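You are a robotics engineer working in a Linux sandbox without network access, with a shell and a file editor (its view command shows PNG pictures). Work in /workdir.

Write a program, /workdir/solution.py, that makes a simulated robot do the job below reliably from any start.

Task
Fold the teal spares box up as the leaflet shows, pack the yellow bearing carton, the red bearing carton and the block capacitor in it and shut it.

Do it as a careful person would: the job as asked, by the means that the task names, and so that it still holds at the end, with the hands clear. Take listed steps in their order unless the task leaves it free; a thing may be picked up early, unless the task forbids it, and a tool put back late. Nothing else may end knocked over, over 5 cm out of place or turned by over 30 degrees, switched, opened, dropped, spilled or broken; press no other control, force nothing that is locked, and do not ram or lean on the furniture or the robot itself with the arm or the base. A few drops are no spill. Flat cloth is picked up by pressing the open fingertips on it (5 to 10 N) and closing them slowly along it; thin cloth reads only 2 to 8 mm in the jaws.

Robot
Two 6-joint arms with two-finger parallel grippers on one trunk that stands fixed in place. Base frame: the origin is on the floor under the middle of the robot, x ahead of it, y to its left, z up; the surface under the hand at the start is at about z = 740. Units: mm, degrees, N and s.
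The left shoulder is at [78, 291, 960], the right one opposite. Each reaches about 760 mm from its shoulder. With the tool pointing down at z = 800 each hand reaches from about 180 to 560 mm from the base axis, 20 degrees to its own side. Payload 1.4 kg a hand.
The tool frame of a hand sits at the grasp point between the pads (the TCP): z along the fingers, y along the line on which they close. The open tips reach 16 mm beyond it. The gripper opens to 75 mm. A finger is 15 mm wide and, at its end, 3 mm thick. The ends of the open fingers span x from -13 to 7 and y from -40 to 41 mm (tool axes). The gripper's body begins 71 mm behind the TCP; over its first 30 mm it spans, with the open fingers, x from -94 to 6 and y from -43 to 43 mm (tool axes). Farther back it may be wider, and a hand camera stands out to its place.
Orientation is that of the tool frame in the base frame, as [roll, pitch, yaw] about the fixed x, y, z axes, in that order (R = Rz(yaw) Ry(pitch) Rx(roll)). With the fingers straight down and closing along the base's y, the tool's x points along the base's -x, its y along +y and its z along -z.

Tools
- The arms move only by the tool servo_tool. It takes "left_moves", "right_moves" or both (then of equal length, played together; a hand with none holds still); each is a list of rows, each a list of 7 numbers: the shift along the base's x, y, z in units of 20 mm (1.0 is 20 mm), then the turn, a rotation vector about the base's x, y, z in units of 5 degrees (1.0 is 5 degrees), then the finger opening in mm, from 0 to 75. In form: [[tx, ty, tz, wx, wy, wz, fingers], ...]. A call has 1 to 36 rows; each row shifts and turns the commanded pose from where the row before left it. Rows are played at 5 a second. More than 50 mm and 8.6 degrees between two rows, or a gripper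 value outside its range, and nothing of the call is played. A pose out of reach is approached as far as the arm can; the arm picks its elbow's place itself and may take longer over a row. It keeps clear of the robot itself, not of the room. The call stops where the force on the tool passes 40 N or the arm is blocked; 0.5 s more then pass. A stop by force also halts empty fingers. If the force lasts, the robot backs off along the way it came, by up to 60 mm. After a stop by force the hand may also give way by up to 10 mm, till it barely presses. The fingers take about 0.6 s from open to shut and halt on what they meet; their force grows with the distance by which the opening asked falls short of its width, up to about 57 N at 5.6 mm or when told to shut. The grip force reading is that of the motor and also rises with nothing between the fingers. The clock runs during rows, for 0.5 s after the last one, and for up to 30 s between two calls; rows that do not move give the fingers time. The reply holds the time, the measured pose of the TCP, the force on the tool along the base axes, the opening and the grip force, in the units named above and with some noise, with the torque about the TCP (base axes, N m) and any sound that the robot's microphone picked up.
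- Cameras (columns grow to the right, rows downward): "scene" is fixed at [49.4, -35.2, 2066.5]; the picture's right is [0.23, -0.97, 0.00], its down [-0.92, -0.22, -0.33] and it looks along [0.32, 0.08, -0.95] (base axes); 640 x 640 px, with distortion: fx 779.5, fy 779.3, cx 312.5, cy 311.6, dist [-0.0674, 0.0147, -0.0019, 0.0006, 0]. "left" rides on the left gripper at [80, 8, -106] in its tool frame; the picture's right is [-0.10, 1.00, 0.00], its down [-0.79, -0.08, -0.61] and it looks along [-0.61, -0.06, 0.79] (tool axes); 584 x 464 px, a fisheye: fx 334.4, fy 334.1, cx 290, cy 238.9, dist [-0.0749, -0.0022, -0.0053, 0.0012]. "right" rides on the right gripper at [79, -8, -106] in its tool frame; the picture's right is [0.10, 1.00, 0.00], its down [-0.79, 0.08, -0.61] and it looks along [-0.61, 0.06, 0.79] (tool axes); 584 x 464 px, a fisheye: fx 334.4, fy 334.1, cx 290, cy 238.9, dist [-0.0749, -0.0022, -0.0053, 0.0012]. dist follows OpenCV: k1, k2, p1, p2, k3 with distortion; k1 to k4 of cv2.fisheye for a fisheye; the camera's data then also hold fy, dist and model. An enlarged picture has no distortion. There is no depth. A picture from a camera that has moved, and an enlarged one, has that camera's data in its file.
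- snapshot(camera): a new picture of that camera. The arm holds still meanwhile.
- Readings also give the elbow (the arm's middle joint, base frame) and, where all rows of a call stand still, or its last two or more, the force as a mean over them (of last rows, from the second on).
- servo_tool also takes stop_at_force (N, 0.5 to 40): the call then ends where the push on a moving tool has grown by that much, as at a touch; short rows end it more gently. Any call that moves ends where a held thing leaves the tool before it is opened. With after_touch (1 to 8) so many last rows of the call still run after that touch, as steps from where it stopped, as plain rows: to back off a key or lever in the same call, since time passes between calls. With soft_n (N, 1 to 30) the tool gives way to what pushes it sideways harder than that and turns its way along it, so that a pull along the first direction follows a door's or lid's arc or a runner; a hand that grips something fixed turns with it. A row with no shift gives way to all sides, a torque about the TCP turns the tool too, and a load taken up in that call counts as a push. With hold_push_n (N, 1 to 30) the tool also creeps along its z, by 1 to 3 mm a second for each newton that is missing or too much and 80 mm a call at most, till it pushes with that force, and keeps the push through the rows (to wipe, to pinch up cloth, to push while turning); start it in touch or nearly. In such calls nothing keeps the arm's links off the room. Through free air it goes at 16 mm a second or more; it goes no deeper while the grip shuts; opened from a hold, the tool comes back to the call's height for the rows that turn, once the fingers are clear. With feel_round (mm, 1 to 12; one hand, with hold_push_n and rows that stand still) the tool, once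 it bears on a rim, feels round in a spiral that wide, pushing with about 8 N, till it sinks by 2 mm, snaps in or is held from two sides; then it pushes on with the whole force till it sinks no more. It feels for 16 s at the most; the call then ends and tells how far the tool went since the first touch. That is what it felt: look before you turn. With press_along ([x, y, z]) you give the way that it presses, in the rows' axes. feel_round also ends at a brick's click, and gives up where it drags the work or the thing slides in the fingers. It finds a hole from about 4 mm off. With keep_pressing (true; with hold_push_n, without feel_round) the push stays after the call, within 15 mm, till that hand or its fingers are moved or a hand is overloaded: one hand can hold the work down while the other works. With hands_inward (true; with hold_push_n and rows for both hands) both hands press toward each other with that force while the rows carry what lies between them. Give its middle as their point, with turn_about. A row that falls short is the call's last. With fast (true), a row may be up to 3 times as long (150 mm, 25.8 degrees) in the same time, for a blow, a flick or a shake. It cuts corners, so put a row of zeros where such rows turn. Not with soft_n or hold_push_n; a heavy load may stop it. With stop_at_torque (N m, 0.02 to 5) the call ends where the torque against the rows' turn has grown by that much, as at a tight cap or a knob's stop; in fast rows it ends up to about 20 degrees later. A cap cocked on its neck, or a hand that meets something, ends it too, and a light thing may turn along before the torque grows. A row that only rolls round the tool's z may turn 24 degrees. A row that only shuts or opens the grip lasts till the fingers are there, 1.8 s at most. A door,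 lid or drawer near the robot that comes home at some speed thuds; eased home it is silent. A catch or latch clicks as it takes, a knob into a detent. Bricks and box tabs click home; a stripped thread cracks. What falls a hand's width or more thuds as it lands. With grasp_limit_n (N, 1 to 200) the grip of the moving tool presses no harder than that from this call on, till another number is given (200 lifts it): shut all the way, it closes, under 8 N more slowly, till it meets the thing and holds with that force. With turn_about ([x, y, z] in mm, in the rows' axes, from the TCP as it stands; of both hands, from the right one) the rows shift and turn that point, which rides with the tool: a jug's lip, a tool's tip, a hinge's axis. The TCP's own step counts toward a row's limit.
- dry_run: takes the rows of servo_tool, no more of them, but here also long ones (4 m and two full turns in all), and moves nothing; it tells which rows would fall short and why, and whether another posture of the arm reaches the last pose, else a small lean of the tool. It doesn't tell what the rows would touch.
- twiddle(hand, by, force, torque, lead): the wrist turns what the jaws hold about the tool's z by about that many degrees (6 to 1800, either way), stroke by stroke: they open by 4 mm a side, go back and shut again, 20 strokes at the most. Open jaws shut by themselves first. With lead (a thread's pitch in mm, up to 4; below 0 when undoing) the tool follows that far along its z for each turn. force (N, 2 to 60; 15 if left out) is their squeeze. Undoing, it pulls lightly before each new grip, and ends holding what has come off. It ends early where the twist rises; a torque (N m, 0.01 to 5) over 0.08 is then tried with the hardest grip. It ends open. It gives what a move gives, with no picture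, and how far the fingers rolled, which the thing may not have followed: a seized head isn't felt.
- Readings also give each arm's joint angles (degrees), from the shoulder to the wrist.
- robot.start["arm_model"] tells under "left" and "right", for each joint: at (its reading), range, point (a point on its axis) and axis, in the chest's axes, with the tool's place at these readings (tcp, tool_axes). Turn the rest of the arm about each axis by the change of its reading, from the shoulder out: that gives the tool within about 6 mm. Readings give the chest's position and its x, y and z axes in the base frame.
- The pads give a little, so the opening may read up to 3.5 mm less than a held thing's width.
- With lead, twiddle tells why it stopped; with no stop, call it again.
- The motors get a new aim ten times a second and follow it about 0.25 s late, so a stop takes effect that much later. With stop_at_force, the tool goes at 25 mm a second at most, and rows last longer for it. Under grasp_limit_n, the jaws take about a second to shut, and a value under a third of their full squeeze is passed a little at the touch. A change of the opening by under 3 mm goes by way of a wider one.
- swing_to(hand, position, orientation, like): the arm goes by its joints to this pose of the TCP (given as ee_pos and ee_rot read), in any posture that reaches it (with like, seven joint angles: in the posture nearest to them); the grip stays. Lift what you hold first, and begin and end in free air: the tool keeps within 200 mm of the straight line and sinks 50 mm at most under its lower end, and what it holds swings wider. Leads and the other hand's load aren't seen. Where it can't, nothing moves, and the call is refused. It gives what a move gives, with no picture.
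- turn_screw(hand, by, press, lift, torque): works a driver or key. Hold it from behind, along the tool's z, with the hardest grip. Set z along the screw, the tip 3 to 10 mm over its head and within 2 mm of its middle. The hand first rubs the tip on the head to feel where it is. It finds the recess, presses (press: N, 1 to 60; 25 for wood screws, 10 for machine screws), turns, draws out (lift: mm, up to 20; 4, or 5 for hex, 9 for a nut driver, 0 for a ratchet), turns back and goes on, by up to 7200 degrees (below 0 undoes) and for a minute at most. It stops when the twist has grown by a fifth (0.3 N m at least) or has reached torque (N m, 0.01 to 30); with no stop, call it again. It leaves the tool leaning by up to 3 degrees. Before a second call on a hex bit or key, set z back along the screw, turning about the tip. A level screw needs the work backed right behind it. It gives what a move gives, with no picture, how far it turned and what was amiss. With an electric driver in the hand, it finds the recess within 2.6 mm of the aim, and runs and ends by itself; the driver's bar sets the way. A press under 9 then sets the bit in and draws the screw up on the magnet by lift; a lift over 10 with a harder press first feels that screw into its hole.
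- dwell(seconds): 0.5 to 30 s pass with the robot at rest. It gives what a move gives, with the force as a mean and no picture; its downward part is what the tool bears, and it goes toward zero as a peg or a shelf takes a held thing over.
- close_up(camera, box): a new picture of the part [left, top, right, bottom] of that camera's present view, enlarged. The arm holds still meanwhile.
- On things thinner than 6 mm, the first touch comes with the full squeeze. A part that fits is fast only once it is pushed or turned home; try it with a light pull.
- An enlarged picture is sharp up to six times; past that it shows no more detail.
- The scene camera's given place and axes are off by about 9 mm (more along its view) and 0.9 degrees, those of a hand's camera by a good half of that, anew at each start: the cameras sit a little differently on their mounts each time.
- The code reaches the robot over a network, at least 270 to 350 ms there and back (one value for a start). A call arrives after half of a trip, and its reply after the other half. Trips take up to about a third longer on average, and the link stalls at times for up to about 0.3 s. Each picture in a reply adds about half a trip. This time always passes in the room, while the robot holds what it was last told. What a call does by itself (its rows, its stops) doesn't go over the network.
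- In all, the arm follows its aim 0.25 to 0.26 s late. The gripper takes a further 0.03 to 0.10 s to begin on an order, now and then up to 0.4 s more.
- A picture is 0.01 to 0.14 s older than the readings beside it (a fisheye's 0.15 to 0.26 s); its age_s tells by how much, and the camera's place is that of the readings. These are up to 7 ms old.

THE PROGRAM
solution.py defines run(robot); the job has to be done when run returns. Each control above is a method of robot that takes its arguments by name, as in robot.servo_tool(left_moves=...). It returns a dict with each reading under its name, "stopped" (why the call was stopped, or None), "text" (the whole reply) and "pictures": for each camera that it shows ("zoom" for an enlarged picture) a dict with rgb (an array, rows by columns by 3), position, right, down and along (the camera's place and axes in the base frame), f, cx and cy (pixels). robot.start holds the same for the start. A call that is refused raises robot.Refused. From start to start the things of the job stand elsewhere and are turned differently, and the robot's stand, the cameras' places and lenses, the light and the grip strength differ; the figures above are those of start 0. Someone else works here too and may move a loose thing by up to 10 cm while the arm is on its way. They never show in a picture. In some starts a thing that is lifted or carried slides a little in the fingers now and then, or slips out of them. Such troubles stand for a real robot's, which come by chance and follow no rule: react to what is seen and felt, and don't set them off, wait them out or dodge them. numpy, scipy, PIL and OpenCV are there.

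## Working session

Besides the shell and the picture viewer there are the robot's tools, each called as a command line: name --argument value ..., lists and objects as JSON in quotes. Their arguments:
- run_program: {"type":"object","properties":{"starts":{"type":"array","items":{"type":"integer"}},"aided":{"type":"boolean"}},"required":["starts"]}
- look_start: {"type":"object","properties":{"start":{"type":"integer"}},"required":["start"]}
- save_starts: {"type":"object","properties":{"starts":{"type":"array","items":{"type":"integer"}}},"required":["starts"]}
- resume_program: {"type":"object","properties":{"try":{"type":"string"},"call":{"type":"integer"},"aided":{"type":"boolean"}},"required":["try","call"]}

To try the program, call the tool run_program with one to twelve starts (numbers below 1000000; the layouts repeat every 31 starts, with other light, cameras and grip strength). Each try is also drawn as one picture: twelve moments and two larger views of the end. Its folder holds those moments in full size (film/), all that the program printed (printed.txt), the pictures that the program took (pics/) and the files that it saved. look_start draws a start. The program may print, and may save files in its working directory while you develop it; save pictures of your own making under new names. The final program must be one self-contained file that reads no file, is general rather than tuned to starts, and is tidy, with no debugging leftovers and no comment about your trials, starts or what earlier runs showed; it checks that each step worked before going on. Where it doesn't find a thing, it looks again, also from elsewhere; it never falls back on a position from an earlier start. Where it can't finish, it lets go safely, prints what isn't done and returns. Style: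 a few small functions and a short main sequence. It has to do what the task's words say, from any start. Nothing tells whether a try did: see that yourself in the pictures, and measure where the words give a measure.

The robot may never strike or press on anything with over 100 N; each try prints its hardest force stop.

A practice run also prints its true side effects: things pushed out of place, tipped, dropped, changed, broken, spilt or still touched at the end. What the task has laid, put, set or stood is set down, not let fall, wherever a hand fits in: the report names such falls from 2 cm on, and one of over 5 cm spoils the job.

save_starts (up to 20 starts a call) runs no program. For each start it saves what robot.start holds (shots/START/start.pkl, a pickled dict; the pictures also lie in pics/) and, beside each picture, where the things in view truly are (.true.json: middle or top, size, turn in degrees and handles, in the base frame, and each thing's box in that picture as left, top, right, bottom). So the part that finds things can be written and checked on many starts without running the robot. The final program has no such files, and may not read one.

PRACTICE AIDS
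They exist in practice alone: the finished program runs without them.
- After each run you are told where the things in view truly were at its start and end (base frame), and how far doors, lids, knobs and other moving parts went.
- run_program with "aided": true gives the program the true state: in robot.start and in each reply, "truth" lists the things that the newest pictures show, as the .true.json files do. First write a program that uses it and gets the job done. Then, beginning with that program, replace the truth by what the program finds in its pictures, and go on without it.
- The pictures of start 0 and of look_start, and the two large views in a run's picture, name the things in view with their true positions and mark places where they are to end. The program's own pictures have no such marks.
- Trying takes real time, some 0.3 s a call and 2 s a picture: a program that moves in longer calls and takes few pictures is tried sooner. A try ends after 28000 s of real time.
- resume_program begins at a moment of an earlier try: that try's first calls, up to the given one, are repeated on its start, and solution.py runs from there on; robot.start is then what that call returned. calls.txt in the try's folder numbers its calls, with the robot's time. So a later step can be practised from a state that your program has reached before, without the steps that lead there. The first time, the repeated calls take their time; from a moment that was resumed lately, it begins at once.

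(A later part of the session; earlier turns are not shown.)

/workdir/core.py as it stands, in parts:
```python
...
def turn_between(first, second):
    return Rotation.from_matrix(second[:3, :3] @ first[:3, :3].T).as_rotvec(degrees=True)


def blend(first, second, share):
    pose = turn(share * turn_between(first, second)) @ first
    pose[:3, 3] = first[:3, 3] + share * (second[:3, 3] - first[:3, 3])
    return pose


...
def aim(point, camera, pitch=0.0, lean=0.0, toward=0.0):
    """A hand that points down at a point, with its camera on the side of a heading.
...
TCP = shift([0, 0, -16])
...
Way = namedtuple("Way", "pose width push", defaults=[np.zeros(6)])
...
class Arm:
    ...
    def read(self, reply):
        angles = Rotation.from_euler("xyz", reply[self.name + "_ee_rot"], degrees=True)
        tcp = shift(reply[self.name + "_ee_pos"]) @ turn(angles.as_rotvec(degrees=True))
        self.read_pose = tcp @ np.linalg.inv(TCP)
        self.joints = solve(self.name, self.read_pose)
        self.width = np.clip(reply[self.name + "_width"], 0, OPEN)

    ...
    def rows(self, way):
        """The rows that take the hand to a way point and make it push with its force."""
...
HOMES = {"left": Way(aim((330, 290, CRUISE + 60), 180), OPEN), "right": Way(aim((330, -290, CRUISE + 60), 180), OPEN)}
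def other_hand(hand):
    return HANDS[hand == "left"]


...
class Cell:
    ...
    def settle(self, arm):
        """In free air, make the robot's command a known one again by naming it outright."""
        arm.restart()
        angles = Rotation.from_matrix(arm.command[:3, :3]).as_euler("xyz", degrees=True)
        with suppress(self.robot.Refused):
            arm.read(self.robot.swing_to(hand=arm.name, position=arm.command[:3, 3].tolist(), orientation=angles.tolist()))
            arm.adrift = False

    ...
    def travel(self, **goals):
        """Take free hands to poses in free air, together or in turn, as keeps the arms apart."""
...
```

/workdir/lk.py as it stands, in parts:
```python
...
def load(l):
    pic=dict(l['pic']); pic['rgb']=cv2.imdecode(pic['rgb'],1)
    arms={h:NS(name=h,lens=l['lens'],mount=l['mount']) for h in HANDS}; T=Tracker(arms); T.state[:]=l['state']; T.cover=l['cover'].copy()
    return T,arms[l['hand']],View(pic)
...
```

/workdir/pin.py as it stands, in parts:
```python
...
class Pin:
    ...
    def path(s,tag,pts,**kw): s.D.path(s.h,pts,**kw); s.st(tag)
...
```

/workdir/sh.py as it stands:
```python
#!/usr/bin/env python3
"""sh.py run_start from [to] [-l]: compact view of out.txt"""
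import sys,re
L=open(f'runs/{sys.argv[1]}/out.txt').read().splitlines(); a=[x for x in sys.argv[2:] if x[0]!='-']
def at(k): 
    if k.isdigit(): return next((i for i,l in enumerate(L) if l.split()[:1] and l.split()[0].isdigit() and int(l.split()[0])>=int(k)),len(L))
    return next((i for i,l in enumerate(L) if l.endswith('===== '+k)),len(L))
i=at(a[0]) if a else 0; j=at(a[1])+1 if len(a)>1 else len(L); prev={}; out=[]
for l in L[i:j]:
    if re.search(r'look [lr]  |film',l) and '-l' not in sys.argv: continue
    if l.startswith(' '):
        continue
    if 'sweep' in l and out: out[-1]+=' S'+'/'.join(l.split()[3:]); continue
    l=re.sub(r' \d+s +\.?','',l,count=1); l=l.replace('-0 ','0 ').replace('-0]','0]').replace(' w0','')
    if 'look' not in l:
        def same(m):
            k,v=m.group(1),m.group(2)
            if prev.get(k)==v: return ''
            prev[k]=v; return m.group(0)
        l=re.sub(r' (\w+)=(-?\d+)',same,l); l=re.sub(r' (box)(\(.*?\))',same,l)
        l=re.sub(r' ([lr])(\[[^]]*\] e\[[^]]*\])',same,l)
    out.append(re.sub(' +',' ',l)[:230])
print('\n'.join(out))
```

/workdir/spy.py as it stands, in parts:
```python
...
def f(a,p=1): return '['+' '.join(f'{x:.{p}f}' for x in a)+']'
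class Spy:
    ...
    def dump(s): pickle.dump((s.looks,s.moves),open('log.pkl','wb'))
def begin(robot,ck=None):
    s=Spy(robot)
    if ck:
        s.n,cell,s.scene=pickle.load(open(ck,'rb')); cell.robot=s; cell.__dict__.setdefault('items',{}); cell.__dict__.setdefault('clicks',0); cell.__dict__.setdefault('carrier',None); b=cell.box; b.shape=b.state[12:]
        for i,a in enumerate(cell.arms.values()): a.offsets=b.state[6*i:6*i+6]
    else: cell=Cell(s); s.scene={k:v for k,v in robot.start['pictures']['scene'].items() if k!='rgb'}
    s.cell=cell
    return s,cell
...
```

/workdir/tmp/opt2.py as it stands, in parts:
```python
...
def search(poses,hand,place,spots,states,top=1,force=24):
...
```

View /workdir/tmp/a.png

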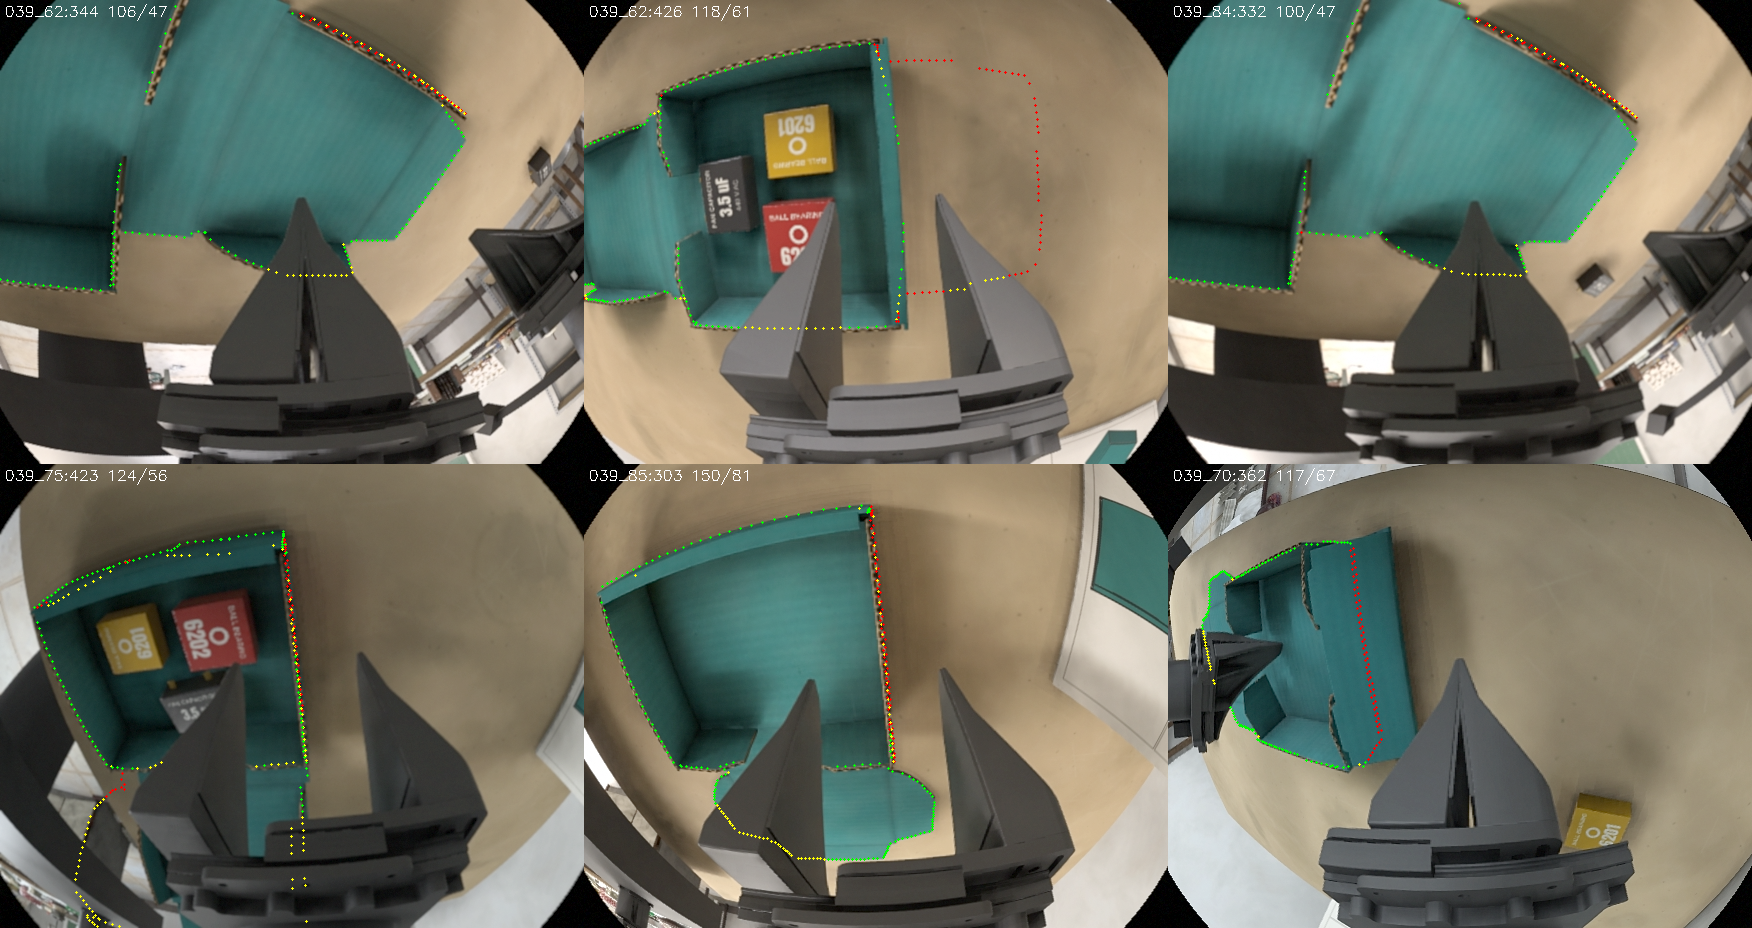

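```bash
cd /workdir && ./sh.py 039_start62 252 261; echo; ./sh.py 039_start84 245 250; echo; ./sh.py 039_start85 82 88; echo; ./sh.py 039_start87 40 47; grep -h "^259\|^ *259" runs/039_start62/calls.txt | cut -c1-600
```

```text
252 l[-60 0 44] e[-2 0 -5] w45 F[0 0 -6] r[38 0 5] e[-1 0 2] F[0 0 -22] box(366,42,0,-82,t0) wt=70 iw=32 fw=91 lfe=90 rbe=92 lbe=88 rfe=94 rs=87 ls=88  S88/94/0.8
253 l[-61 -1 35] e[-5 -1 -4] w41 F[-2 0 -5] r[38 0 5] e[0 0 2] F[1 0 -22] wt=96 iw=30 fw=88 rfe=90 rs=90 ls=90  S112/126/0.8
254 l[-63 -2 29] e[0 -2 1] w36 F[-4 0 -3] r[38 1 5] e[0 0 3] F[2 0 -22] wt=97 iw=50  S144/143/0.8
255 l[-66 -2 27] e[-1 -2 1] w35 F[-5 0 -2] r[39 1 5] e[0 1 3] F[2 0 -22] fw=89 iw=57  S150/150/0.8
256 l[-64 -1 24] e[4 -1 -1] w30 F[-3 0 -5] r[38 0 5] e[-1 0 2] F[2 0 -22] iw=62 
257 l[-67 -2 26] e[3 -2 2] w14 F[0 0 -4] r[38 -1 4] e[0 -1 2] F[0 0 -22] iw=110 fw=90 wt=70 
258 l[-68 -1 30] e[4 -1 6] w16 F[0 0 -7] r[38 0 5] e[-1 0 3] F[0 0 -22] box(367,42,3,-83,t2) iw=101 wt=80 bw=2 heard: click, click
259 l[-70 -2 32] e[0 -2 -39] w40 r[30 10 14] e[-9 9 12] F[0 0 -22] box(368,42,1,-83,t0) wt=79 iw=100 stopped in row 2 (right hand): the force on the tool passed its limit at 40 N (the readings are from after the stop); the command
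259TROUBLE a move was stopped: stopped in row 2 (right hand): the force on the tool passed its limit at 40 N (the readings are from after the stop); the commanded pose is now the measured one (np.int64(177), np.int64(0), [172])
261 l[-69 2 80] e[2 3 -5] w52 r[41 -4 77] e[9 -10 -8] w12 box(367,39,1,-83,t0) 

245 l[-61 -3 23] e[0 -3 -2] w50 r[41 -1 6] e[1 -2 3] F[0 0 -22] box(360,39,0,-83,t0) iw=101 wt=78 fw=90 lfe=90 rfe=90 rbe=88 lbe=88 rs=89 ls=89 
246 l[-69 -1 22] e[-2 -1 -4] w30 F[-3 0 -5] r[40 0 7] e[1 0 4] F[1 0 -22] iw=100 
247 l[-71 -2 20] e[-1 -2 -3] w14 F[0 0 -4] r[41 -2 6] e[1 -2 3] F[0 0 -22] box(361,39,0,-84,t0) wt=80 heard: click, click
248 l[-70 1 30] e[2 1 6] w16 F[0 0 -7] r[40 0 7] e[1 -1 5] F[0 0 -22] box(363,40,6,-85,t4) bw=5 
249 l[-71 0 33] e[-1 0 -38] w40 r[33 7 14] e[-6 6 11] F[0 0 -22] box(362,39,0,-85,t0) iw=99 stopped in row 2 (right hand): the force on the tool passed its limit at 40 N (the readings are from after the stop); the commanded pose i
249TROUBLE a move was stopped: stopped in row 2 (right hand): the force on the tool passed its limit at 40 N (the readings are from after the stop); the commanded pose is now the measured one (np.int64(112), np.int64(3), [108])

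82 r[-2 -92 61] e[-2 0 0] w75 l[-277 241 145] e[-1 0 0] w75 box(380,-75,0,-42,t0) 
83look r 145 15 [127] [377.5 -70.7 -41.3] off [0.3 -0.6 0.3 0.4 0.3 1.0] 
84 r[-1 -92 10] e[-1 0 -1] w75 
85 r[-1 -91 3] e[-1 1 2] w75 F[0 0 -18] 
85felt [-0.3 1.1 1.7] [0.0 -0.1 0.1]
86 r[-1 -93 4] e[0 -1 0] w75 F[0 0 -23] 
87 r[-4 -84 7] e[-3 4 4] w69 F[0 1 -23] box(382,-72,1,-42,t0) stopped in row 2 (right hand): the force on the tool passed its limit at 40 N (the readings are from after the stop); the commanded pose is now the me 
87TROUBLE a move was stopped: stopped in row 2 (right hand): the force on the tool passed its limit at 40 N (the readings are from after the stop); the commanded pose is now the measured one (np.int64(145), np.int64(15), [127])

40look l 171 1 [169] [401.6 -59.8 -45.4] off [1.6 -0.3 -0.0 -1.7 -0.5 -0.1] 
41 r[1 -93 60] e[1 -1 -1] w75 l[-301 194 143] e[-1 0 -2] w75 box(384,-66,1,-47,t0) 
42look r 147 15 [130] [403.1 -58.8 -45.4] off [0.7 -0.1 -1.1 -3.7 -0.6 -3.2] 
43 r[0 -93 9] e[0 -1 -1] w75 
44 r[1 -91 4] e[1 1 2] w75 F[0 0 -18] box(384,-66,0,-47,t0) 
44felt [1.6 -0.3 2.2] [0.3 -0.4 0.1]
45 r[1 -92 4] e[0 -1 1] w75 F[0 0 -23] 
46 r[-2 -87 6] e[-4 1 3] w72 F[0 1 -23] stopped in row 1 (right hand): the force on the tool passed its limit at 40 N (the readings are from after the stop); the commanded pose is now the me 
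46TROUBLE a move was stopped: stopped in row 1 (right hand): the force on the tool passed its limit at 40 N (the readings are from after the stop); the commanded pose is now the measured one (np.int64(147), np.int64(15), [130])
259 659.2 s servo_tool
```

```bash
cd /workdir && cat > tmp/forces.py <<'E'
import sys,pickle,glob; sys.path.insert(0,'/workdir')
from spy import *
for d in sorted(glob.glob(f'runs/{sys.argv[1]}_start*')):
    mv=pickle.load(open(d+'/log.pkl','rb'))[1]
    big=[(m[0],m[1][0],round(np.linalg.norm(m[6][:3])),np.array(m[8])) for m in mv if np.linalg.norm(m[8])>33]
    r=np.array([(np.linalg.norm(m[6][:3]),np.linalg.norm(m[8])) for m in mv if np.linalg.norm(m[6][:3])>17])
    print(d[-7:],len(r),'ratio',(r[:,1]-r[:,0]).mean().round(1) if len(r) else '',' '.join(f'{n}{h}:{p}{f(F,0)}' for n,h,p,F in big)[:600])
for run,a,b in (('039_start62',255,260),('039_start87',44,47),('039_start85',85,88)):
    for m in pickle.load(open(f'runs/{run}/log.pkl','rb'))[1]:
        if a<=m[0]<=b and m[1]=='right': print(m[0],f(m[6][:3]),f(m[8]),f(m[4]),f(m[2]-m[3],2))
E
python3 tmp/forces.py 039; grep -n "stopped in row 2" runs/039_start62/out.txt | head -1 | cut -c1-400; ls runs/039_start62; head -c 1500 runs/039_start62/printed.txt
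```

```text
start62 143 ratio 0.5 
start70 98 ratio 2.7 
start71 0 ratio  
start75 127 ratio 0.5 
start80 0 ratio  
start84 127 ratio 0.6 
start85 136 ratio -0.1 
start87 47 ratio 1.2 
255 [0.3 -2.3 -22.0] [-0.1 -0.1 20.7] [-0.8 1.0 0.9 -1.0 -1.0 -1.0] [-0.65 0.20 -0.02 0.97 -1.10 -0.13]
256 [0.2 -1.5 -22.0] [-0.5 -0.5 21.6] [-0.8 1.0 0.9 -1.0 -1.0 -1.0] [-0.48 0.20 0.07 0.98 -1.07 -0.17]
257 [0.0 0.0 -22.0] [0.5 -2.6 23.0] [-0.8 1.0 0.9 -1.0 -1.0 -1.0] [-0.50 0.27 0.19 0.87 -1.25 -0.11]
258 [0.0 0.0 -22.0] [-0.1 -2.2 23.5] [-0.8 1.0 0.9 -1.0 -1.0 -1.0] [-0.52 0.14 0.20 0.78 -1.25 -0.16]
259 [0.0 0.0 -22.0] [-0.5 -0.7 0.5] [-0.8 1.0 0.9 -1.0 -1.0 -1.0] [-0.69 -0.30 -0.33 -0.87 -2.34 0.56]
44 [0.0 0.0 -18.0] [-1.1 -1.7 21.3] [0.7 1.0 1.0 -1.0 -1.0 0.8] [0.01 -0.22 0.18 -0.01 0.54 -0.06]
45 [0.0 0.0 -23.0] [-1.5 -2.8 22.2] [0.8 -0.6 1.0 -0.9 0.0 0.6] [0.01 0.30 0.08 0.53 0.51 0.01]
46 [0.7 0.7 -23.0] [-1.8 -2.0 -0.6] [1.0 0.6 -1.0 0.2 0.0 1.0] [-0.20 -0.07 0.52 -0.08 -1.23 -0.08]
85 [0.0 0.0 -18.0] [1.1 -0.6 20.1] [0.7 1.0 1.0 -1.0 -1.0 -0.3] [0.26 -0.12 0.12 0.22 0.33 0.15]
86 [0.0 0.0 -23.0] [-2.1 0.0 21.5] [1.0 -0.2 1.0 -0.1 -0.7 0.2] [-0.12 0.31 0.09 0.53 0.31 -0.13]
87 [0.7 0.8 -23.0] [0.1 0.3 -0.5] [1.0 1.0 -1.0 0.9 -0.7 0.9] [-0.22 -0.19 0.19 -0.25 -1.37 -0.26]
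321:259 659s   . l[-70 -2 32] e[0 -2 -39] w40 r[30 10 14] e[-9 9 12] w0 F[0 0 -22] box(368,42,1,-83,t0) wt=79 iw=100 fw=90 lfe=90 rfe=90 lbe=88 rbe=92 ls=90 rs=90  stopped in row 2 (right hand): the force on the tool passed its limit at 40 N (the readings are from after the stop); the commanded pose is now the me 
calls.txt
ck_block_capacitor.pkl
ck_box.pkl
ck_flap.pkl
ck_front_wall.pkl
ck_left_back_ear.pkl
ck_left_front_ear.pkl
ck_left_side.pkl
ck_left_wing.pkl
ck_red.pkl
ck_right_back_ear.pkl
ck_right_front_ear.pkl
ck_right_side.pkl
ck_right_wing.pkl
ck_yellow.pkl
film
film.png
log.pkl
out.txt
pics
printed.txt
solution.py
```

```bash
cd /workdir && ./sh.py 039_start70 52 108 -l | cut -c1-200 | grep -v film; echo; ./sh.py 039_start84 20 36 -l| cut -c1-200; echo; ./sh.py 039_start85 42 64 -l| cut -c1-200
```

```text
52 r[-261 -27 65] e[-1 2 -2] w60 box(490,-126,0,100,t0) 
53 r[-262 -28 67] e[-1 1 0] w75 l[443 129 146] e[0 -1 1] w75 
54spot block capacitor right 91.6 [570.9 -391.9 75.0] [560 -373 750 81 0]
54slide [510.9 -134.7 96.8] [343.3 -252.9 18.3] 23 43 (92, 100) (-45, 0)
55 l[92 101 41] e[0 1 -2] r[-44 1 43] e[1 1 1] 
56look l 204 2 [199] [510.8 -137.4 99.1] off [-0.2 1.5 -3.1 -2.1 -0.1 -4.5] 
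57look r 130 0 [129] [510.9 -139.1 98.9] off [-1.7 0.1 -0.9 -2.2 0.5 -0.2] 
58 l[94 101 11] e[1 0 0] r[-45 1 11] e[0 1 -1] 
59 l[93 99 6] e[0 -1 3] F[0 0 -14] r[-45 0 6] e[0 0 3] F[0 0 -14] 
60 l[53 141 10] e[-39 41 7] F[0 0 -14] r[82 -26 5] e[127 -26 2] F[0 0 -14] box(422,-190,0,86,t0) stopped in row 11 (right hand): the force on the tool passed its limit at 40 N (the readings are from a
60TROUBLE a move was stopped: stopped in row 11 (right hand): the force on the tool passed its limit at 40 N (the readings are from after the stop); the commanded pose is now the measured one (np.int6
62 l[51 143 82] e[-1 -1 -3] w12 r[75 -25 83] e[-7 1 -2] w12 box(421,-189,0,86,t0) 
62slide [343.3 -252.9 18.3] [390.0 -60.0 -53.0] 29 29 (0, 100) (225, 0)
65 l[-1 100 43] e[-1 0 0] 
66 r[225 1 43] e[0 1 0] 
67look l 204 2 [-64 172 193] [439.0 -202.8 85.3] off [-0.3 1.9 -3.4 -1.9 0.0 -4.5] 
67TROUBLE the box is not where it was (np.int64(204), np.int64(2), [-64, 172, 193])
69 l[35 133 83] e[1 0 -2] w12 r[31 -115 84] e[1 0 -1] w12 
69slide [439.0 -202.8 85.3] [315.3 -295.0 25.0] 18 40 (92, 100) (0, -100)
70 l[94 100 42] e[2 0 -1] r[0 -99 43] e[0 1 0] 
71look l 211 3 [207] [439.4 -202.3 85.2] off [-0.4 1.7 -3.3 -2.0 -0.0 -4.4] 
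72look r 108 0 [108] [439.9 -203.1 85.1] off [-1.7 -0.1 -0.6 -2.4 0.5 -0.0] 
73 l[93 102 9] e[1 1 -2] r[1 -100 11] e[1 0 -1] 
74 l[92 100 5] e[0 0 2] F[0 0 -14] r[1 -100 7] e[1 0 4] F[0 0 -14] 
75 l[75 138 9] e[-17 38 6] F[0 0 -14] r[178 -57 7] e[178 43 4] F[0 0 -14] box(390,-231,1,80,t0) stopped in row 8 (right hand): the force on the tool passed its limit at 40 N (the readings are from aft
75TROUBLE a move was stopped: stopped in row 8 (right hand): the force on the tool passed its limit at 40 N (the readings are from after the stop); the commanded pose is now the measured one (np.int64
77 l[75 141 81] e[0 0 -4] w12 r[172 -57 81] e[-5 0 -4] w12 box(389,-229,1,80,t0) 
77slide [315.3 -295.0 25.0] [322.3 -273.0 17.7] 4 33 (92, 100) (0, -100)
80 l[91 102 40] e[-1 2 -2] r[-1 -99 42] e[-1 1 0] 
81look l 207 2 [-63 184 197] [407.5 -240.8 79.3] off [-0.4 1.9 -3.5 -1.8 0.0 -4.3] 
81TROUBLE the box is not where it was (np.int64(207), np.int64(2), [-63, 184, 197])
83 l[67 68 80] e[1 2 -5] w12 r[-152 25 85] e[0 1 0] w12 
83slide [407.5 -240.8 79.3] [338.1 -239.3 11.4] 21 40 (92, 100) (-45, 0)
84 l[95 102 39] e[3 2 -4] r[-45 1 43] e[0 1 1] 
85look l 203 3 [199] [407.4 -240.9 79.3] off [-0.3 1.4 -2.7 -2.2 -0.1 -4.5] 
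86look r 160 0 [158] [411.8 -236.8 79.6] off [-1.3 0.8 -2.7 -1.4 0.5 -0.1] 
87 l[89 103 12] e[1 0 0] r[-46 0 11] e[-1 0 -1] 
88 l[88 102 6] e[0 -1 3] F[0 0 -14] r[-45 1 5] e[0 1 2] F[0 0 -14] box(389,-229,0,80,t0) 
89 l[82 109 6] e[-10 9 4] F[0 0 -14] r[-37 1 4] e[8 1 1] F[0 0 -14] box(330,-244,0,31,t0) 
90 l[82 109 44] e[0 0 1] r[-36 2 43] e[1 2 0] 
91look l 120 0 [-25 117] [351.3 -250.8 31.0] off [0.2 1.4 -2.6 -2.2 0.1 -4.4] 
91slide [351.3 -250.8 31.0] [390.0 -60.0 -53.0] 31 31 (0, 100) (92, -100)
92 r[91 -99 42] e[-1 1 0] 
93 l[0 101 41] e[0 1 -2] 
94look l 160 1 [158] [351.8 -251.6 31.3] off [0.1 1.2 -2.3 -2.2 -0.1 -4.6] 
95look r 128 0 [126] [350.9 -252.9 31.0] off [-1.0 0.8 -2.5 -1.6 0.4 -0.0] 
96 l[0 102 12] e[-1 1 0] r[92 -99 11] e[0 1 -1] 
97 l[0 101 6] e[0 0 3] F[0 0 -14] r[92 -100 5] e[0 0 2] F[0 0 -14] left hand out of reach, approached as far as the arm can: row 7 (row 7: the arm would meet the robot's body; short by 5.0 mm and 1.0 
97TROUBLE the left hand could not get where it should (np.int64(128), np.int64(0), [126])
99 l[-1 98 87] e[-2 -3 2] w12 r[92 -100 84] e[0 0 -1] w12 box(330,-244,1,31,t0) 
99slide [350.9 -252.9 31.0] [390.0 -60.0 -53.0] 31 31 (0, 100) (92, -100)
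101 l[-1 101 42] e[-1 1 -1] r[91 -99 43] e[-1 1 0] 
102look l 157 1 [155] [350.4 -252.1 30.9] off [0.2 1.2 -2.2 -2.4 -0.0 -4.6] 
103look r 132 0 [132] [350.5 -251.8 30.8] off [-1.0 0.8 -2.5 -1.6 0.3 -0.1] 
104 l[-2 101 12] e[-1 1 0] r[91 -99 11] e[-1 1 0] 
105 l[0 99 6] e[0 -1 3] F[0 0 -14] r[91 -100 5] e[-1 0 2] F[0 0 -14] box(330,-244,0,31,t0) left hand out of reach, approached as far as the arm can: row 7 (row 7: the arm would meet the robot's body; 
105TROUBLE the left hand could not get where it should (np.int64(132), np.int64(0), [132])
107 l[-2 92 90] e[-2 -7 5] w12 r[90 -98 85] e[0 2 0] w12 box(330,-243,1,31,t0) 
107slide [350.5 -251.8 30.8] [390.0 -60.0 -53.0] 31 31 (0, 100) (92, -100)
109 l[-1 101 41] e[-1 1 -2] r[91 -100 41] e[-1 0 -1] 

20 r[219 -322 65] e[0 1 0] w75 l[-318 -14 147] e[0 -2 2] w75 box(483,2,0,-67,t0) 
21spot block capacitor right 85.1 [298.3 -329.0 78.0] [285 -332 750 79 0]
21slide [486.4 12.5 -62.8] [390.0 -60.0 -41.4] 15 15 (-150, 45) (170, 0)
22 l[-149 44 43] e[1 -1 1] r[172 1 44] e[2 1 1] 
23look l 151 0 [148] [486.6 11.8 -65.9] off [1.9 0.4 -1.1 2.4 0.0 0.9] 
24look r 106 0 [105] [485.4 9.0 -65.9] off [1.6 -0.7 0.8 -1.9 2.6 5.1] 
25 l[-154 47 11] e[-2 0 -1] r[170 0 12] e[0 0 0] 
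26 l[-153 49 4] e[-1 2 2] F[0 0 -14] r[169 1 7] e[-1 1 4] F[0 0 -14] box(483,2,1,-67,t0) 
27 l[-131 100 7] e[19 55 5] F[0 0 -14] r[177 12 9] e[7 12 6] F[0 0 -14] box(429,-31,1,-57,t0) stopped in row 13 (left hand): the force on the tool passed its limit at 40 N (the readings are from after
27TROUBLE a move was stopped: stopped in row 13 (left hand): the force on the tool passed its limit at 40 N (the readings are from after the stop); the commanded pose is now the measured one (np.int64
28film
29 l[-134 98 83] e[-3 -2 -2] w12 r[171 0 81] e[-4 -10 -4] w12 box(429,-32,1,-58,t0) 
32 r[-1 -94 61] e[-1 -2 1] w75 l[-278 224 146] e[-1 2 1] w75 
33look r 136 0 [129] [437.1 -22.9 -56.4] off [1.8 -0.1 -1.1 -1.3 2.7 5.1] 
33TROUBLE the box is not where it was (np.int64(136), np.int64(0), [129])
34film
35 l[-324 87 146] e[-2 0 0] w75 r[28 -143 84] e[-1 -1 -1] w75 
36look r 156 0 [155 152 147 94 94 69] [434.8 -24.2 -56.4] off [1.7 -0.5 -0.3 -1.9 2.8 5.1] 

42 l[-52 264 0] e[0 2 -4] w42 box(467,-171,0,5,t0) 
43 l[33 468 31] e[1 2 -1] w42 
44 l[33 468 20] e[1 2 -2] w42 
45 l[30 467 -3] e[-2 2 -6] w42 F[0 0 -3] 
46 l[32 466 64] e[-1 0 -1] w55 
47 l[33 467 64] e[0 2 -1] w75 r[-148 -108 145] e[-2 1 0] w75 
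48spot red bearing carton left 90.5 [448.3 301.9 0.0] [471 288 748 90 0]
48slide [464.3 -166.6 5.8] [390.0 -60.0 -53.0] 22 22 (-150, 0) (92, -100)
49 l[-148 3 86] e[2 3 43] r[91 -99 40] e[-1 1 -3] left hand out of reach, approached as far as the arm can: row 14 (row 14: the arm would meet the other arm; short by 4.0 mm and 0.0 degrees)
49TROUBLE the left hand could not get where it should (np.int64(119), np.int64(0), [119])
50film
51 l[-149 4 86] e[0 0 0] r[90 -99 38] e[-1 0 -47] left hand out of reach, approached as far as the arm can: row 1 (row 1: the arm would meet the other arm; short by 18.0 mm and 1.0 degrees)
51slide [464.3 -166.6 5.8] [390.0 -60.0 -53.0] 22 22 (-150, 0) (92, -100)
52 l[-152 1 39] e[-2 1 -4] r[92 -100 5] e[0 0 -37] 
53look l 160 4 [153] [463.6 -166.5 6.3] off [0.5 1.5 -0.7 4.2 -3.0 -0.2] 
54look r 87 1 [84] [462.9 -169.1 5.7] off [0.2 -1.2 1.7 -0.2 -0.0 0.7] 
55 l[-152 2 8] e[-3 1 -3] r[92 -99 3] e[0 1 -8] box(467,-171,1,5,t0) 
56 l[-153 0 4] e[-4 -1 1] F[0 0 -14] r[92 -98 2] e[0 2 -1] F[0 0 -14] box(467,-171,0,5,t0) 
57 l[-88 -28 6] e[62 -28 3] F[0 0 -14] r[207 11 11] e[115 111 8] F[0 0 -14] box(431,-129,1,1,t0) stopped in row 21 (right hand): the force on the tool passed its limit at 40 N (the readings are from a
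57TROUBLE a move was stopped: stopped in row 21 (right hand): the force on the tool passed its limit at 40 N (the readings are from after the stop); the commanded pose is now the measured one (np.int6
58film
59 l[-104 -23 76] e[-16 5 -9] w12 r[194 -5 70] e[-13 -15 -15] w12 box(429,-129,0,0,t0) 
59slide [390.0 -60.0 -53.0] [390.0 -60.0 -43.4] 4 4 (-150, 0) (170, 0)
62 l[-151 0 42] e[-1 0 -1] r[170 0 42] e[0 0 -1] 
63look l 122 0 [-128 99 109] [430.0 -131.2 0.6] off [0.3 2.3 -3.1 5.2 -2.7 0.3] 
63TROUBLE the box is not where it was (np.int64(122), np.int64(0), [-128, 99, 109])
64film
```

```bash
cd /workdir && cat > tmp/slides.py <<'E'
import sys,re,glob
for d in sorted(glob.glob(f'runs/{sys.argv[1]}_start*')):
    L=open(d+'/out.txt').read().splitlines()
    for i,l in enumerate(L):
        if ' slide ' in l:
            res='';
            for m in L[i+1:i+16]:
                if ' slide ' in m: break
                if 'TROUBLE' in m: res='TROUBLE '+m.split('TROUBLE')[1][:50]; break
                if 'look l' in m and any('F[' in x for x in L[i:L.index(m)]): res=re.findall(r'\[[^]]*\]',m)[1]; break
            if d[-2:]!='71' or 'TROUBLE' not in res: print(d[-2:],l.split()[0],l.split('slide')[1],'->',res)
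E
python3 tmp/slides.py 039; ./sh.py 039_start71 9 30 -l | cut -c1-260; grep -m3 "out of reach" runs/039_start71/out.txt | cut -c1-420
```

```text
62 36  [422.8 -32.8 18.9] [390.0 -60.0 -53.0] 21 21 (-95, 100) (92, -100) -> [393.9 -62.1 -52.7]
62 44  [393.9 -62.1 -52.7] [390.0 -60.0 -43.5] 4 4 (-150, 0) (170, 0) -> [387.6 -61.9 -44.6]
70 54  [510.9 -134.7 96.8] [343.3 -252.9 18.3] 23 43 (92, 100) (-45, 0) -> TROUBLE  a move was stopped: stopped in row 11 (right hand
70 62  [343.3 -252.9 18.3] [390.0 -60.0 -53.0] 29 29 (0, 100) (225, 0) -> TROUBLE  the box is not where it was (np.int64(204), np.in
70 69  [439.0 -202.8 85.3] [315.3 -295.0 25.0] 18 40 (92, 100) (0, -100) -> TROUBLE  a move was stopped: stopped in row 8 (right hand)
70 77  [315.3 -295.0 25.0] [322.3 -273.0 17.7] 4 33 (92, 100) (0, -100) -> TROUBLE  the box is not where it was (np.int64(207), np.in
70 83  [407.5 -240.8 79.3] [338.1 -239.3 11.4] 21 40 (92, 100) (-45, 0) -> [351.3 -250.8 31.0]
70 91  [351.3 -250.8 31.0] [390.0 -60.0 -53.0] 31 31 (0, 100) (92, -100) -> TROUBLE  the left hand could not get where it should (np.i
70 99  [350.9 -252.9 31.0] [390.0 -60.0 -53.0] 31 31 (0, 100) (92, -100) -> TROUBLE  the left hand could not get where it should (np.i
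70 107  [350.5 -251.8 30.8] [390.0 -60.0 -53.0] 31 31 (0, 100) (92, -100) -> [368.4 -70.6 -40.1]
70 116  [368.4 -70.6 -40.1] [390.0 -60.0 -46.0] 4 4 (-45, 0) (225, 0) -> [386.1 -67.7 -43.7]
75 46  [419.5 -57.2 -10.3] [390.0 -60.0 -51.9] 13 13 (-150, 45) (95, 0) -> [392.1 -61.8 -45.7]
84 21  [486.4 12.5 -62.8] [390.0 -60.0 -41.4] 15 15 (-150, 45) (170, 0) -> TROUBLE  a move was stopped: stopped in row 13 (left hand)
84 36  [434.8 -24.2 -56.4] [390.0 -60.0 -42.7] 8 8 (-45, 0) (225, 0) -> [398.8 -46.5 -48.8]
85 48  [464.3 -166.6 5.8] [390.0 -60.0 -53.0] 22 22 (-150, 0) (92, -100) -> TROUBLE  the left hand could not get where it should (np.i
85 51  [464.3 -166.6 5.8] [390.0 -60.0 -53.0] 22 22 (-150, 0) (92, -100) -> TROUBLE  a move was stopped: stopped in row 21 (right hand
85 59  [390.0 -60.0 -53.0] [390.0 -60.0 -43.4] 4 4 (-150, 0) (170, 0) -> TROUBLE  the box is not where it was (np.int64(122), np.in
85 65  [430.0 -131.2 0.6] [390.0 -60.0 -53.0] 18 18 (-95, 100) (95, 0) -> [361.0 -83.4 -30.6]
85 73  [361.0 -83.4 -30.6] [390.0 -60.0 -47.9] 7 7 (-45, 0) (225, 0) -> [375.7 -72.7 -41.7]
87 32  [430.9 38.4 -20.8] [390.0 -60.0 -49.8] 15 15 (-150, 0) (92, -100) -> [401.6 -59.8 -45.4]
9look r 130 0 [129] [316.5 -37.0 -81.8] off [-0.1 -0.3 -0.2 -2.2 -0.6 0.6] 
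9===== box
10spot block capacitor left 0 [0.0 0.0 0.0] [430 -473 750 19 0]
11spot block capacitor right 0 [0.0 0.0 0.0] [430 -473 750 19 0]
12 l[-321 61 160] e[0 1 0] w75 r[254 -22 145] e[1 1 0] w75 box(306,-44,0,-84,t0) 
13spot block capacitor left 0 [0.0 0.0 0.0] [430 -473 750 19 0]
14 r[254 -22 160] e[2 1 0] w75 l[-321 60 144] e[0 0 -1] w75 
15spot block capacitor right 67.9 [450.0 -476.9 39.0] [430 -473 750 19 0]
16 l[-162 37 160] e[1 0 0] w75 r[253 -23 144] e[1 0 -1] w75 
17spot block capacitor left 41.4 [455.4 -443.1 96.0] [430 -473 750 19 0]
18 r[94 -1 160] e[0 -1 0] w75 l[-323 60 145] e[-1 0 0] w75 
19spot block capacitor right 44.9 [455.7 -468.4 36.0] [430 -473 750 19 0]
20 l[-391 142 161] e[0 2 1] w75 r[253 -23 145] e[1 0 0] w75 
21spot block capacitor left 0 [0.0 0.0 0.0] [430 -473 750 19 0]
22 r[343 37 159] e[1 2 -1] w75 l[-322 60 146] e[0 0 1] w75 
23spot block capacitor right 72.6 [448.2 -480.9 30.0] [430 -473 750 19 0]
23move yellow bearing carton left -12 -60.7 [300.0 330.0 744.8]
24 l[-240 -64 69] e[1 0 2] w75 r[252 -24 144] e[-1 -1 -1] w75 
25spot yellow bearing carton left 94.4 [221.0 198.8 3.0] [220 192 748 91 0]
26 l[-247 -60 81] e[0 1 14] w75 w75 left hand out of reach, approached as far as the arm can: row 20 (row 20: the arm would meet the robot's body; short by 14.0 mm and 0.0 degrees)
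26TROUBLE the left hand could not get where it should (np.int64(130), np.int64(0), [129])
27film
28 l[-246 -58 99] e[1 2 14] w75 r[251 -26 143] e[-1 -2 -1] w75 
28AGAIN
28move yellow bearing carton left -12 -55.2 [300.0 330.0 744.8]
30 l[-248 -61 80] e[-1 0 14] w75 r[252 -24 145] e[-1 -2 0] w75 left hand out of reach, approached as far as the arm can: row 2 (row 2: the arm would meet the robot's body; short by 14.0 mm and 0.0 degrees)
26 48s   . l[-247 -60 81] e[0 1 14] w75 r[252 -24 144] e[-1 -1 -1] w75 box(306,-44,0,-84,t0)   left hand out of reach, approached as far as the arm can: row 20 (row 20: the arm would meet the robot's body; short by 14.0 mm and 0.0 degrees)
30 54s   . l[-248 -61 80] e[-1 0 14] w75 r[252 -24 145] e[-1 -2 0] w75 box(306,-44,0,-84,t0)   left hand out of reach, approached as far as the arm can: row 2 (row 2: the arm would meet the robot's body; short by 14.0 mm and 0.0 degrees)
34 60s   . l[-248 -61 82] e[-1 -0 16] w75 r[251 -25 146] e[-1 -2 1] w75 box(306,-44,0,-84,t0)   left hand out of reach, approached as far as the arm can: row 2 (row 2: the arm would meet the robot's body; short by 16.0 mm and 0.0 degrees)
```

```bash
cd /workdir && cat > solution.py <<'E'
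import sys; sys.path.insert(0,'/workdir')
from spy import *
def run(robot):
    s,c=begin(robot); res=[]
    for h,ys in (('left',(-150,-50,50,120,160,200,250,300,350,400,450)),('right',(-200,-300))):
      a=c.arms[h]; c.settle(a); o=other_hand(h)
      c.travel(**{h:HOMES[h],o:Way(aim((300,450*(1 if o=='left' else -1),1000),180),75)})
      for y in ys:
        for z in (640,700,745,790,830,870,920):
          for cam,pitch in ((180,0),(180,-15),(90 if h=='left' else -90,0)):
            if cam!=180 and z not in (745,790): continue
            poses=[blend(a.command@np.linalg.inv(TCP),aim((340,y,z),cam,pitch),k/4) for k in (1,2,3,4)]+[aim((x,y,z),cam,pitch) for x in range(332,130,-8)]
            cur=a.command; rows=[]
            for p in poses:
                p=p@TCP; rows.append([*map(float,(p-cur)[:3,3]/20),*map(float,turn_between(cur,p)/5),75.0]); cur=p
            t=robot.dry_run(**{h+'_moves':rows})['text']; res.append((h,y,z,cam,pitch,np.array(poses),t))
    pickle.dump(res,open('probe.pkl','wb'))
E
```

```text
(no output)
```

run_program --starts '[71]' --aided true

```text
start 71: the program ran to its end; ended at 78 s after 213 calls; force stops 0; side effects: none; picture: runs/040_start71/film.png
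truly, at the start (base frame, mm): teal spares box middle [306.0, -44.0, 741.0], turned -174.0 degrees; bearing carton middle [220.0, 192.0, 748.0], turned -89.0 degrees; teal spares box inside top [306.0, -45.0, 743.0], turned -174.0 degrees; bearing carton middle [538.0, 162.0, 748.0], turned 14.0 degrees; block capacitor middle [430.0, -473.0, 750.0], turned 19.0 degrees; teal spares box front wall middle [296.0, 52.0, 741.0], turned to -0.0 degrees (shut 90.0, open 0.0); teal spares box wall top middle [293.0, 79.0, 741.0], turned to -0.0 degrees (shut 90.0, open 0.0); teal spares box lid middle [325.0, -229.0, 741.0], turned to 0.0 degrees (shut 90.0, open 0.0); teal spares box inner wall middle [290.0, 106.0, 741.0], turned to 0.0 degrees (shut 90.0, open 0.0); teal spares box back wall middle [316.0, -139.0, 741.0], turned to -0.0 degrees (shut 90.0, open 0.0); teal spares box right front ear middle [196.0, 43.0, 741.0], turned to -0.0 degrees (shut 90.0, open 0.0); teal spares box left lid wing middle [415.0, -223.0, 741.0], turned to 0.0 degrees (shut 90.0, open 0.0); teal spares box left back ear middle [416.0, -128.0, 741.0], turned to 0.0 degrees (shut 90.0, open 0.0); teal spares box right lid wing middle [236.0, -241.0, 741.0], turned to 0.0 degrees (shut 90.0, open 0.0); teal spares box lid flap middle [334.0, -314.0, 741.0], turned to 0.0 degrees (shut 90.0, open 0.0); teal spares box left front ear middle [396.0, 64.0, 741.0], turned to -0.0 degrees (shut 90.0, open 0.0)
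truly, at the end (base frame, mm): teal spares box middle [306.0, -44.0, 741.0], turned -174.0 degrees; bearing carton middle [220.0, 192.0, 748.0], turned -89.0 degrees; teal spares box inside top [306.0, -45.0, 743.0], turned -174.0 degrees; bearing carton middle [538.0, 162.0, 748.0], turned 14.0 degrees; block capacitor middle [430.0, -473.0, 750.0], turned 19.0 degrees; teal spares box lid flap middle [334.0, -314.0, 741.0], turned to 0.0 degrees (shut 90.0, open 0.0); teal spares box lid middle [325.0, -229.0, 741.0], turned to 0.0 degrees (shut 90.0, open 0.0); teal spares box right lid wing middle [236.0, -241.0, 741.0], turned to 0.0 degrees (shut 90.0, open 0.0); teal spares box left lid wing middle [415.0, -223.0, 741.0], turned to 0.0 degrees (shut 90.0, open 0.0); teal spares box back wall middle [316.0, -139.0, 741.0], turned to -0.0 degrees (shut 90.0, open 0.0); teal spares box right back ear middle [216.0, -149.0, 741.0], turned to 0.0 degrees (shut 90.0, open 0.0); teal spares box left back ear middle [416.0, -128.0, 741.0], turned to 0.0 degrees (shut 90.0, open 0.0); teal spares box right side middle [206.0, -54.0, 741.0], turned to -0.0 degrees (shut 90.0, open 0.0); teal spares box left side middle [406.0, -33.0, 741.0], turned to -0.0 degrees (shut 90.0, open 0.0); teal spares box front wall middle [296.0, 52.0, 741.0], turned to -0.0 degrees (shut 90.0, open 0.0); teal spares box right front ear middle [196.0, 43.0, 741.0], turned to -0.0 degrees (shut 90.0, open 0.0)
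truly, parts that move: teal spares box front wall turns from 90 (shut) to 0 (open) degrees: -0 at the start, -0 to -0 on the way, -0 at the end; teal spares box wall top turns from 90 (shut) to 0 (open) degrees: -0 at the start, -0 to -0 on the way, -0 at the end; teal spares box lid turns from 90 (shut) to 0 (open) degrees: 0 at the start, 0 to 0 on the way, 0 at the end; teal spares box inner wall turns from 90 (shut) to 0 (open) degrees: 0 at the start, 0 to 0 on the way, 0 at the end; teal spares box back wall turns from 90 (shut) to 0 (open) degrees: -0 at the start, -0 to -0 on the way, -0 at the end; teal spares box right front ear turns from 90 (shut) to 0 (open) degrees: -0 at the start, -0 to -0 on the way, -0 at the end; teal spares box left lid wing turns from 90 (shut) to 0 (open) degrees: 0 at the start, 0 to 0 on the way, 0 at the end; teal spares box left back ear turns from 90 (shut) to 0 (open) degrees: 0 at the start, 0 to 0 on the way, 0 at the end
```

```bash
cd /workdir && cat > tmp/pr.py <<'E'
import sys,pickle; sys.path.insert(0,'/workdir')
from spy import *
R=pickle.load(open('runs/040_start71/probe.pkl','rb')); print(R[3][-1][:600]); tab={}
for h,y,z,cam,pitch,poses,t in R:
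    m=re.search(r'row (\d+): ([^;]*); short by ([\d.]+)',t)
    if m:
        k=int(m.group(1))-1; x=poses[k][0,3]+float(m.group(3)); why=m.group(2)
        s=f"{x:.0f}{'B' if 'body' in why else 'A' if 'other arm' in why else 'j'}" if k>3 else '--'+why[-4:]
    else: s='ok'
    tab.setdefault((cam%180,pitch,h,y),[]).append(s)
for k in sorted(tab): print(k,*tab[k])
E
python3 tmp/pr.py
```

```text
left hand would fall short: row 4, 5, 6, 7, 8, 9, 10, 11, 12, 13, 14, 15, 19, 20, 21, 22, 23, 24, 25, 26, 27, 28, 29, 30 (row 4: joint 4 at its end (1 is at the shoulder); short by 74.0 mm and 2.0 degrees; no clear posture reaches the last pose from here)
(0, -15, 'left', -150) --ture --der) --der) --der) --der) --der) --der)
(0, -15, 'left', -50) 227B 226B 158B 170B --der) --der) --der)
(0, -15, 'left', 50) 227B 226B 158B 170B 171B ok --der)
(0, -15, 'left', 120) 227B 226B 158B 170B 171B ok ok
(0, -15, 'left', 160) 227B 226B 156B 170B 171B ok ok
(0, -15, 'left', 200) 227B 226B 156B 170B 171B ok ok
(0, -15, 'left', 250) 227B 226B 156B 178B 179B 161B ok
(0, -15, 'left', 300) 227B 226B 162B 188B 192B 179B 148B
(0, -15, 'left', 350) 227B 226B 156B 170B 171B 146B ok
(0, -15, 'left', 400) 227B 226B 156B 170B 171B ok ok
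(0, -15, 'left', 450) ok 145B 158B 170B 171B ok ok
(0, -15, 'right', -300) 227B 225B 162B 188B 192B 179B 148B
(0, -15, 'right', -200) 227B 226B 156B 170B 171B ok ok
(0, 0, 'left', -150) --ture --ture --ture --der) --der) --der) --der)
(0, 0, 'left', -50) 247B 267B 171B 171B 171B ok ok
(0, 0, 'left', 50) 247B 267B 171B 171B 171B ok ok
(0, 0, 'left', 120) 247B 267B 171B 171B 171B ok ok
(0, 0, 'left', 160) 247B 267B 171B 171B 171B ok ok
(0, 0, 'left', 200) 247B 267B 191B 171B 171B ok ok
(0, 0, 'left', 250) 247B 266B 202B 211B 217B 203B ok
(0, 0, 'left', 300) 247B 266B 204B 220B 228B 219B 175B
(0, 0, 'left', 350) 247B 266B 201B 180B 188B 176B 136B
(0, 0, 'left', 400) 247B 267B 175B 171B 171B ok ok
(0, 0, 'left', 450) 142B 170B 171B 171B 171B ok ok
(0, 0, 'right', -300) 246B 267B 204B 220B 228B 220B 175B
(0, 0, 'right', -200) 246B 267B 191B 171B 171B ok ok
(90, 0, 'left', -150) --ture --der)
(90, 0, 'left', -50) 227B 226B
(90, 0, 'left', 50) 227B 226B
(90, 0, 'left', 120) 227B 226B
(90, 0, 'left', 160) 227B 226B
(90, 0, 'left', 200) 227B 226B
(90, 0, 'left', 250) 227B 226B
(90, 0, 'left', 300) 227B 226B
(90, 0, 'left', 350) 227B 226B
(90, 0, 'left', 400) 227B 226B
(90, 0, 'left', 450) 253j 253j
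(90, 0, 'right', -300) 228B 226B
(90, 0, 'right', -200) 228B 226B
```

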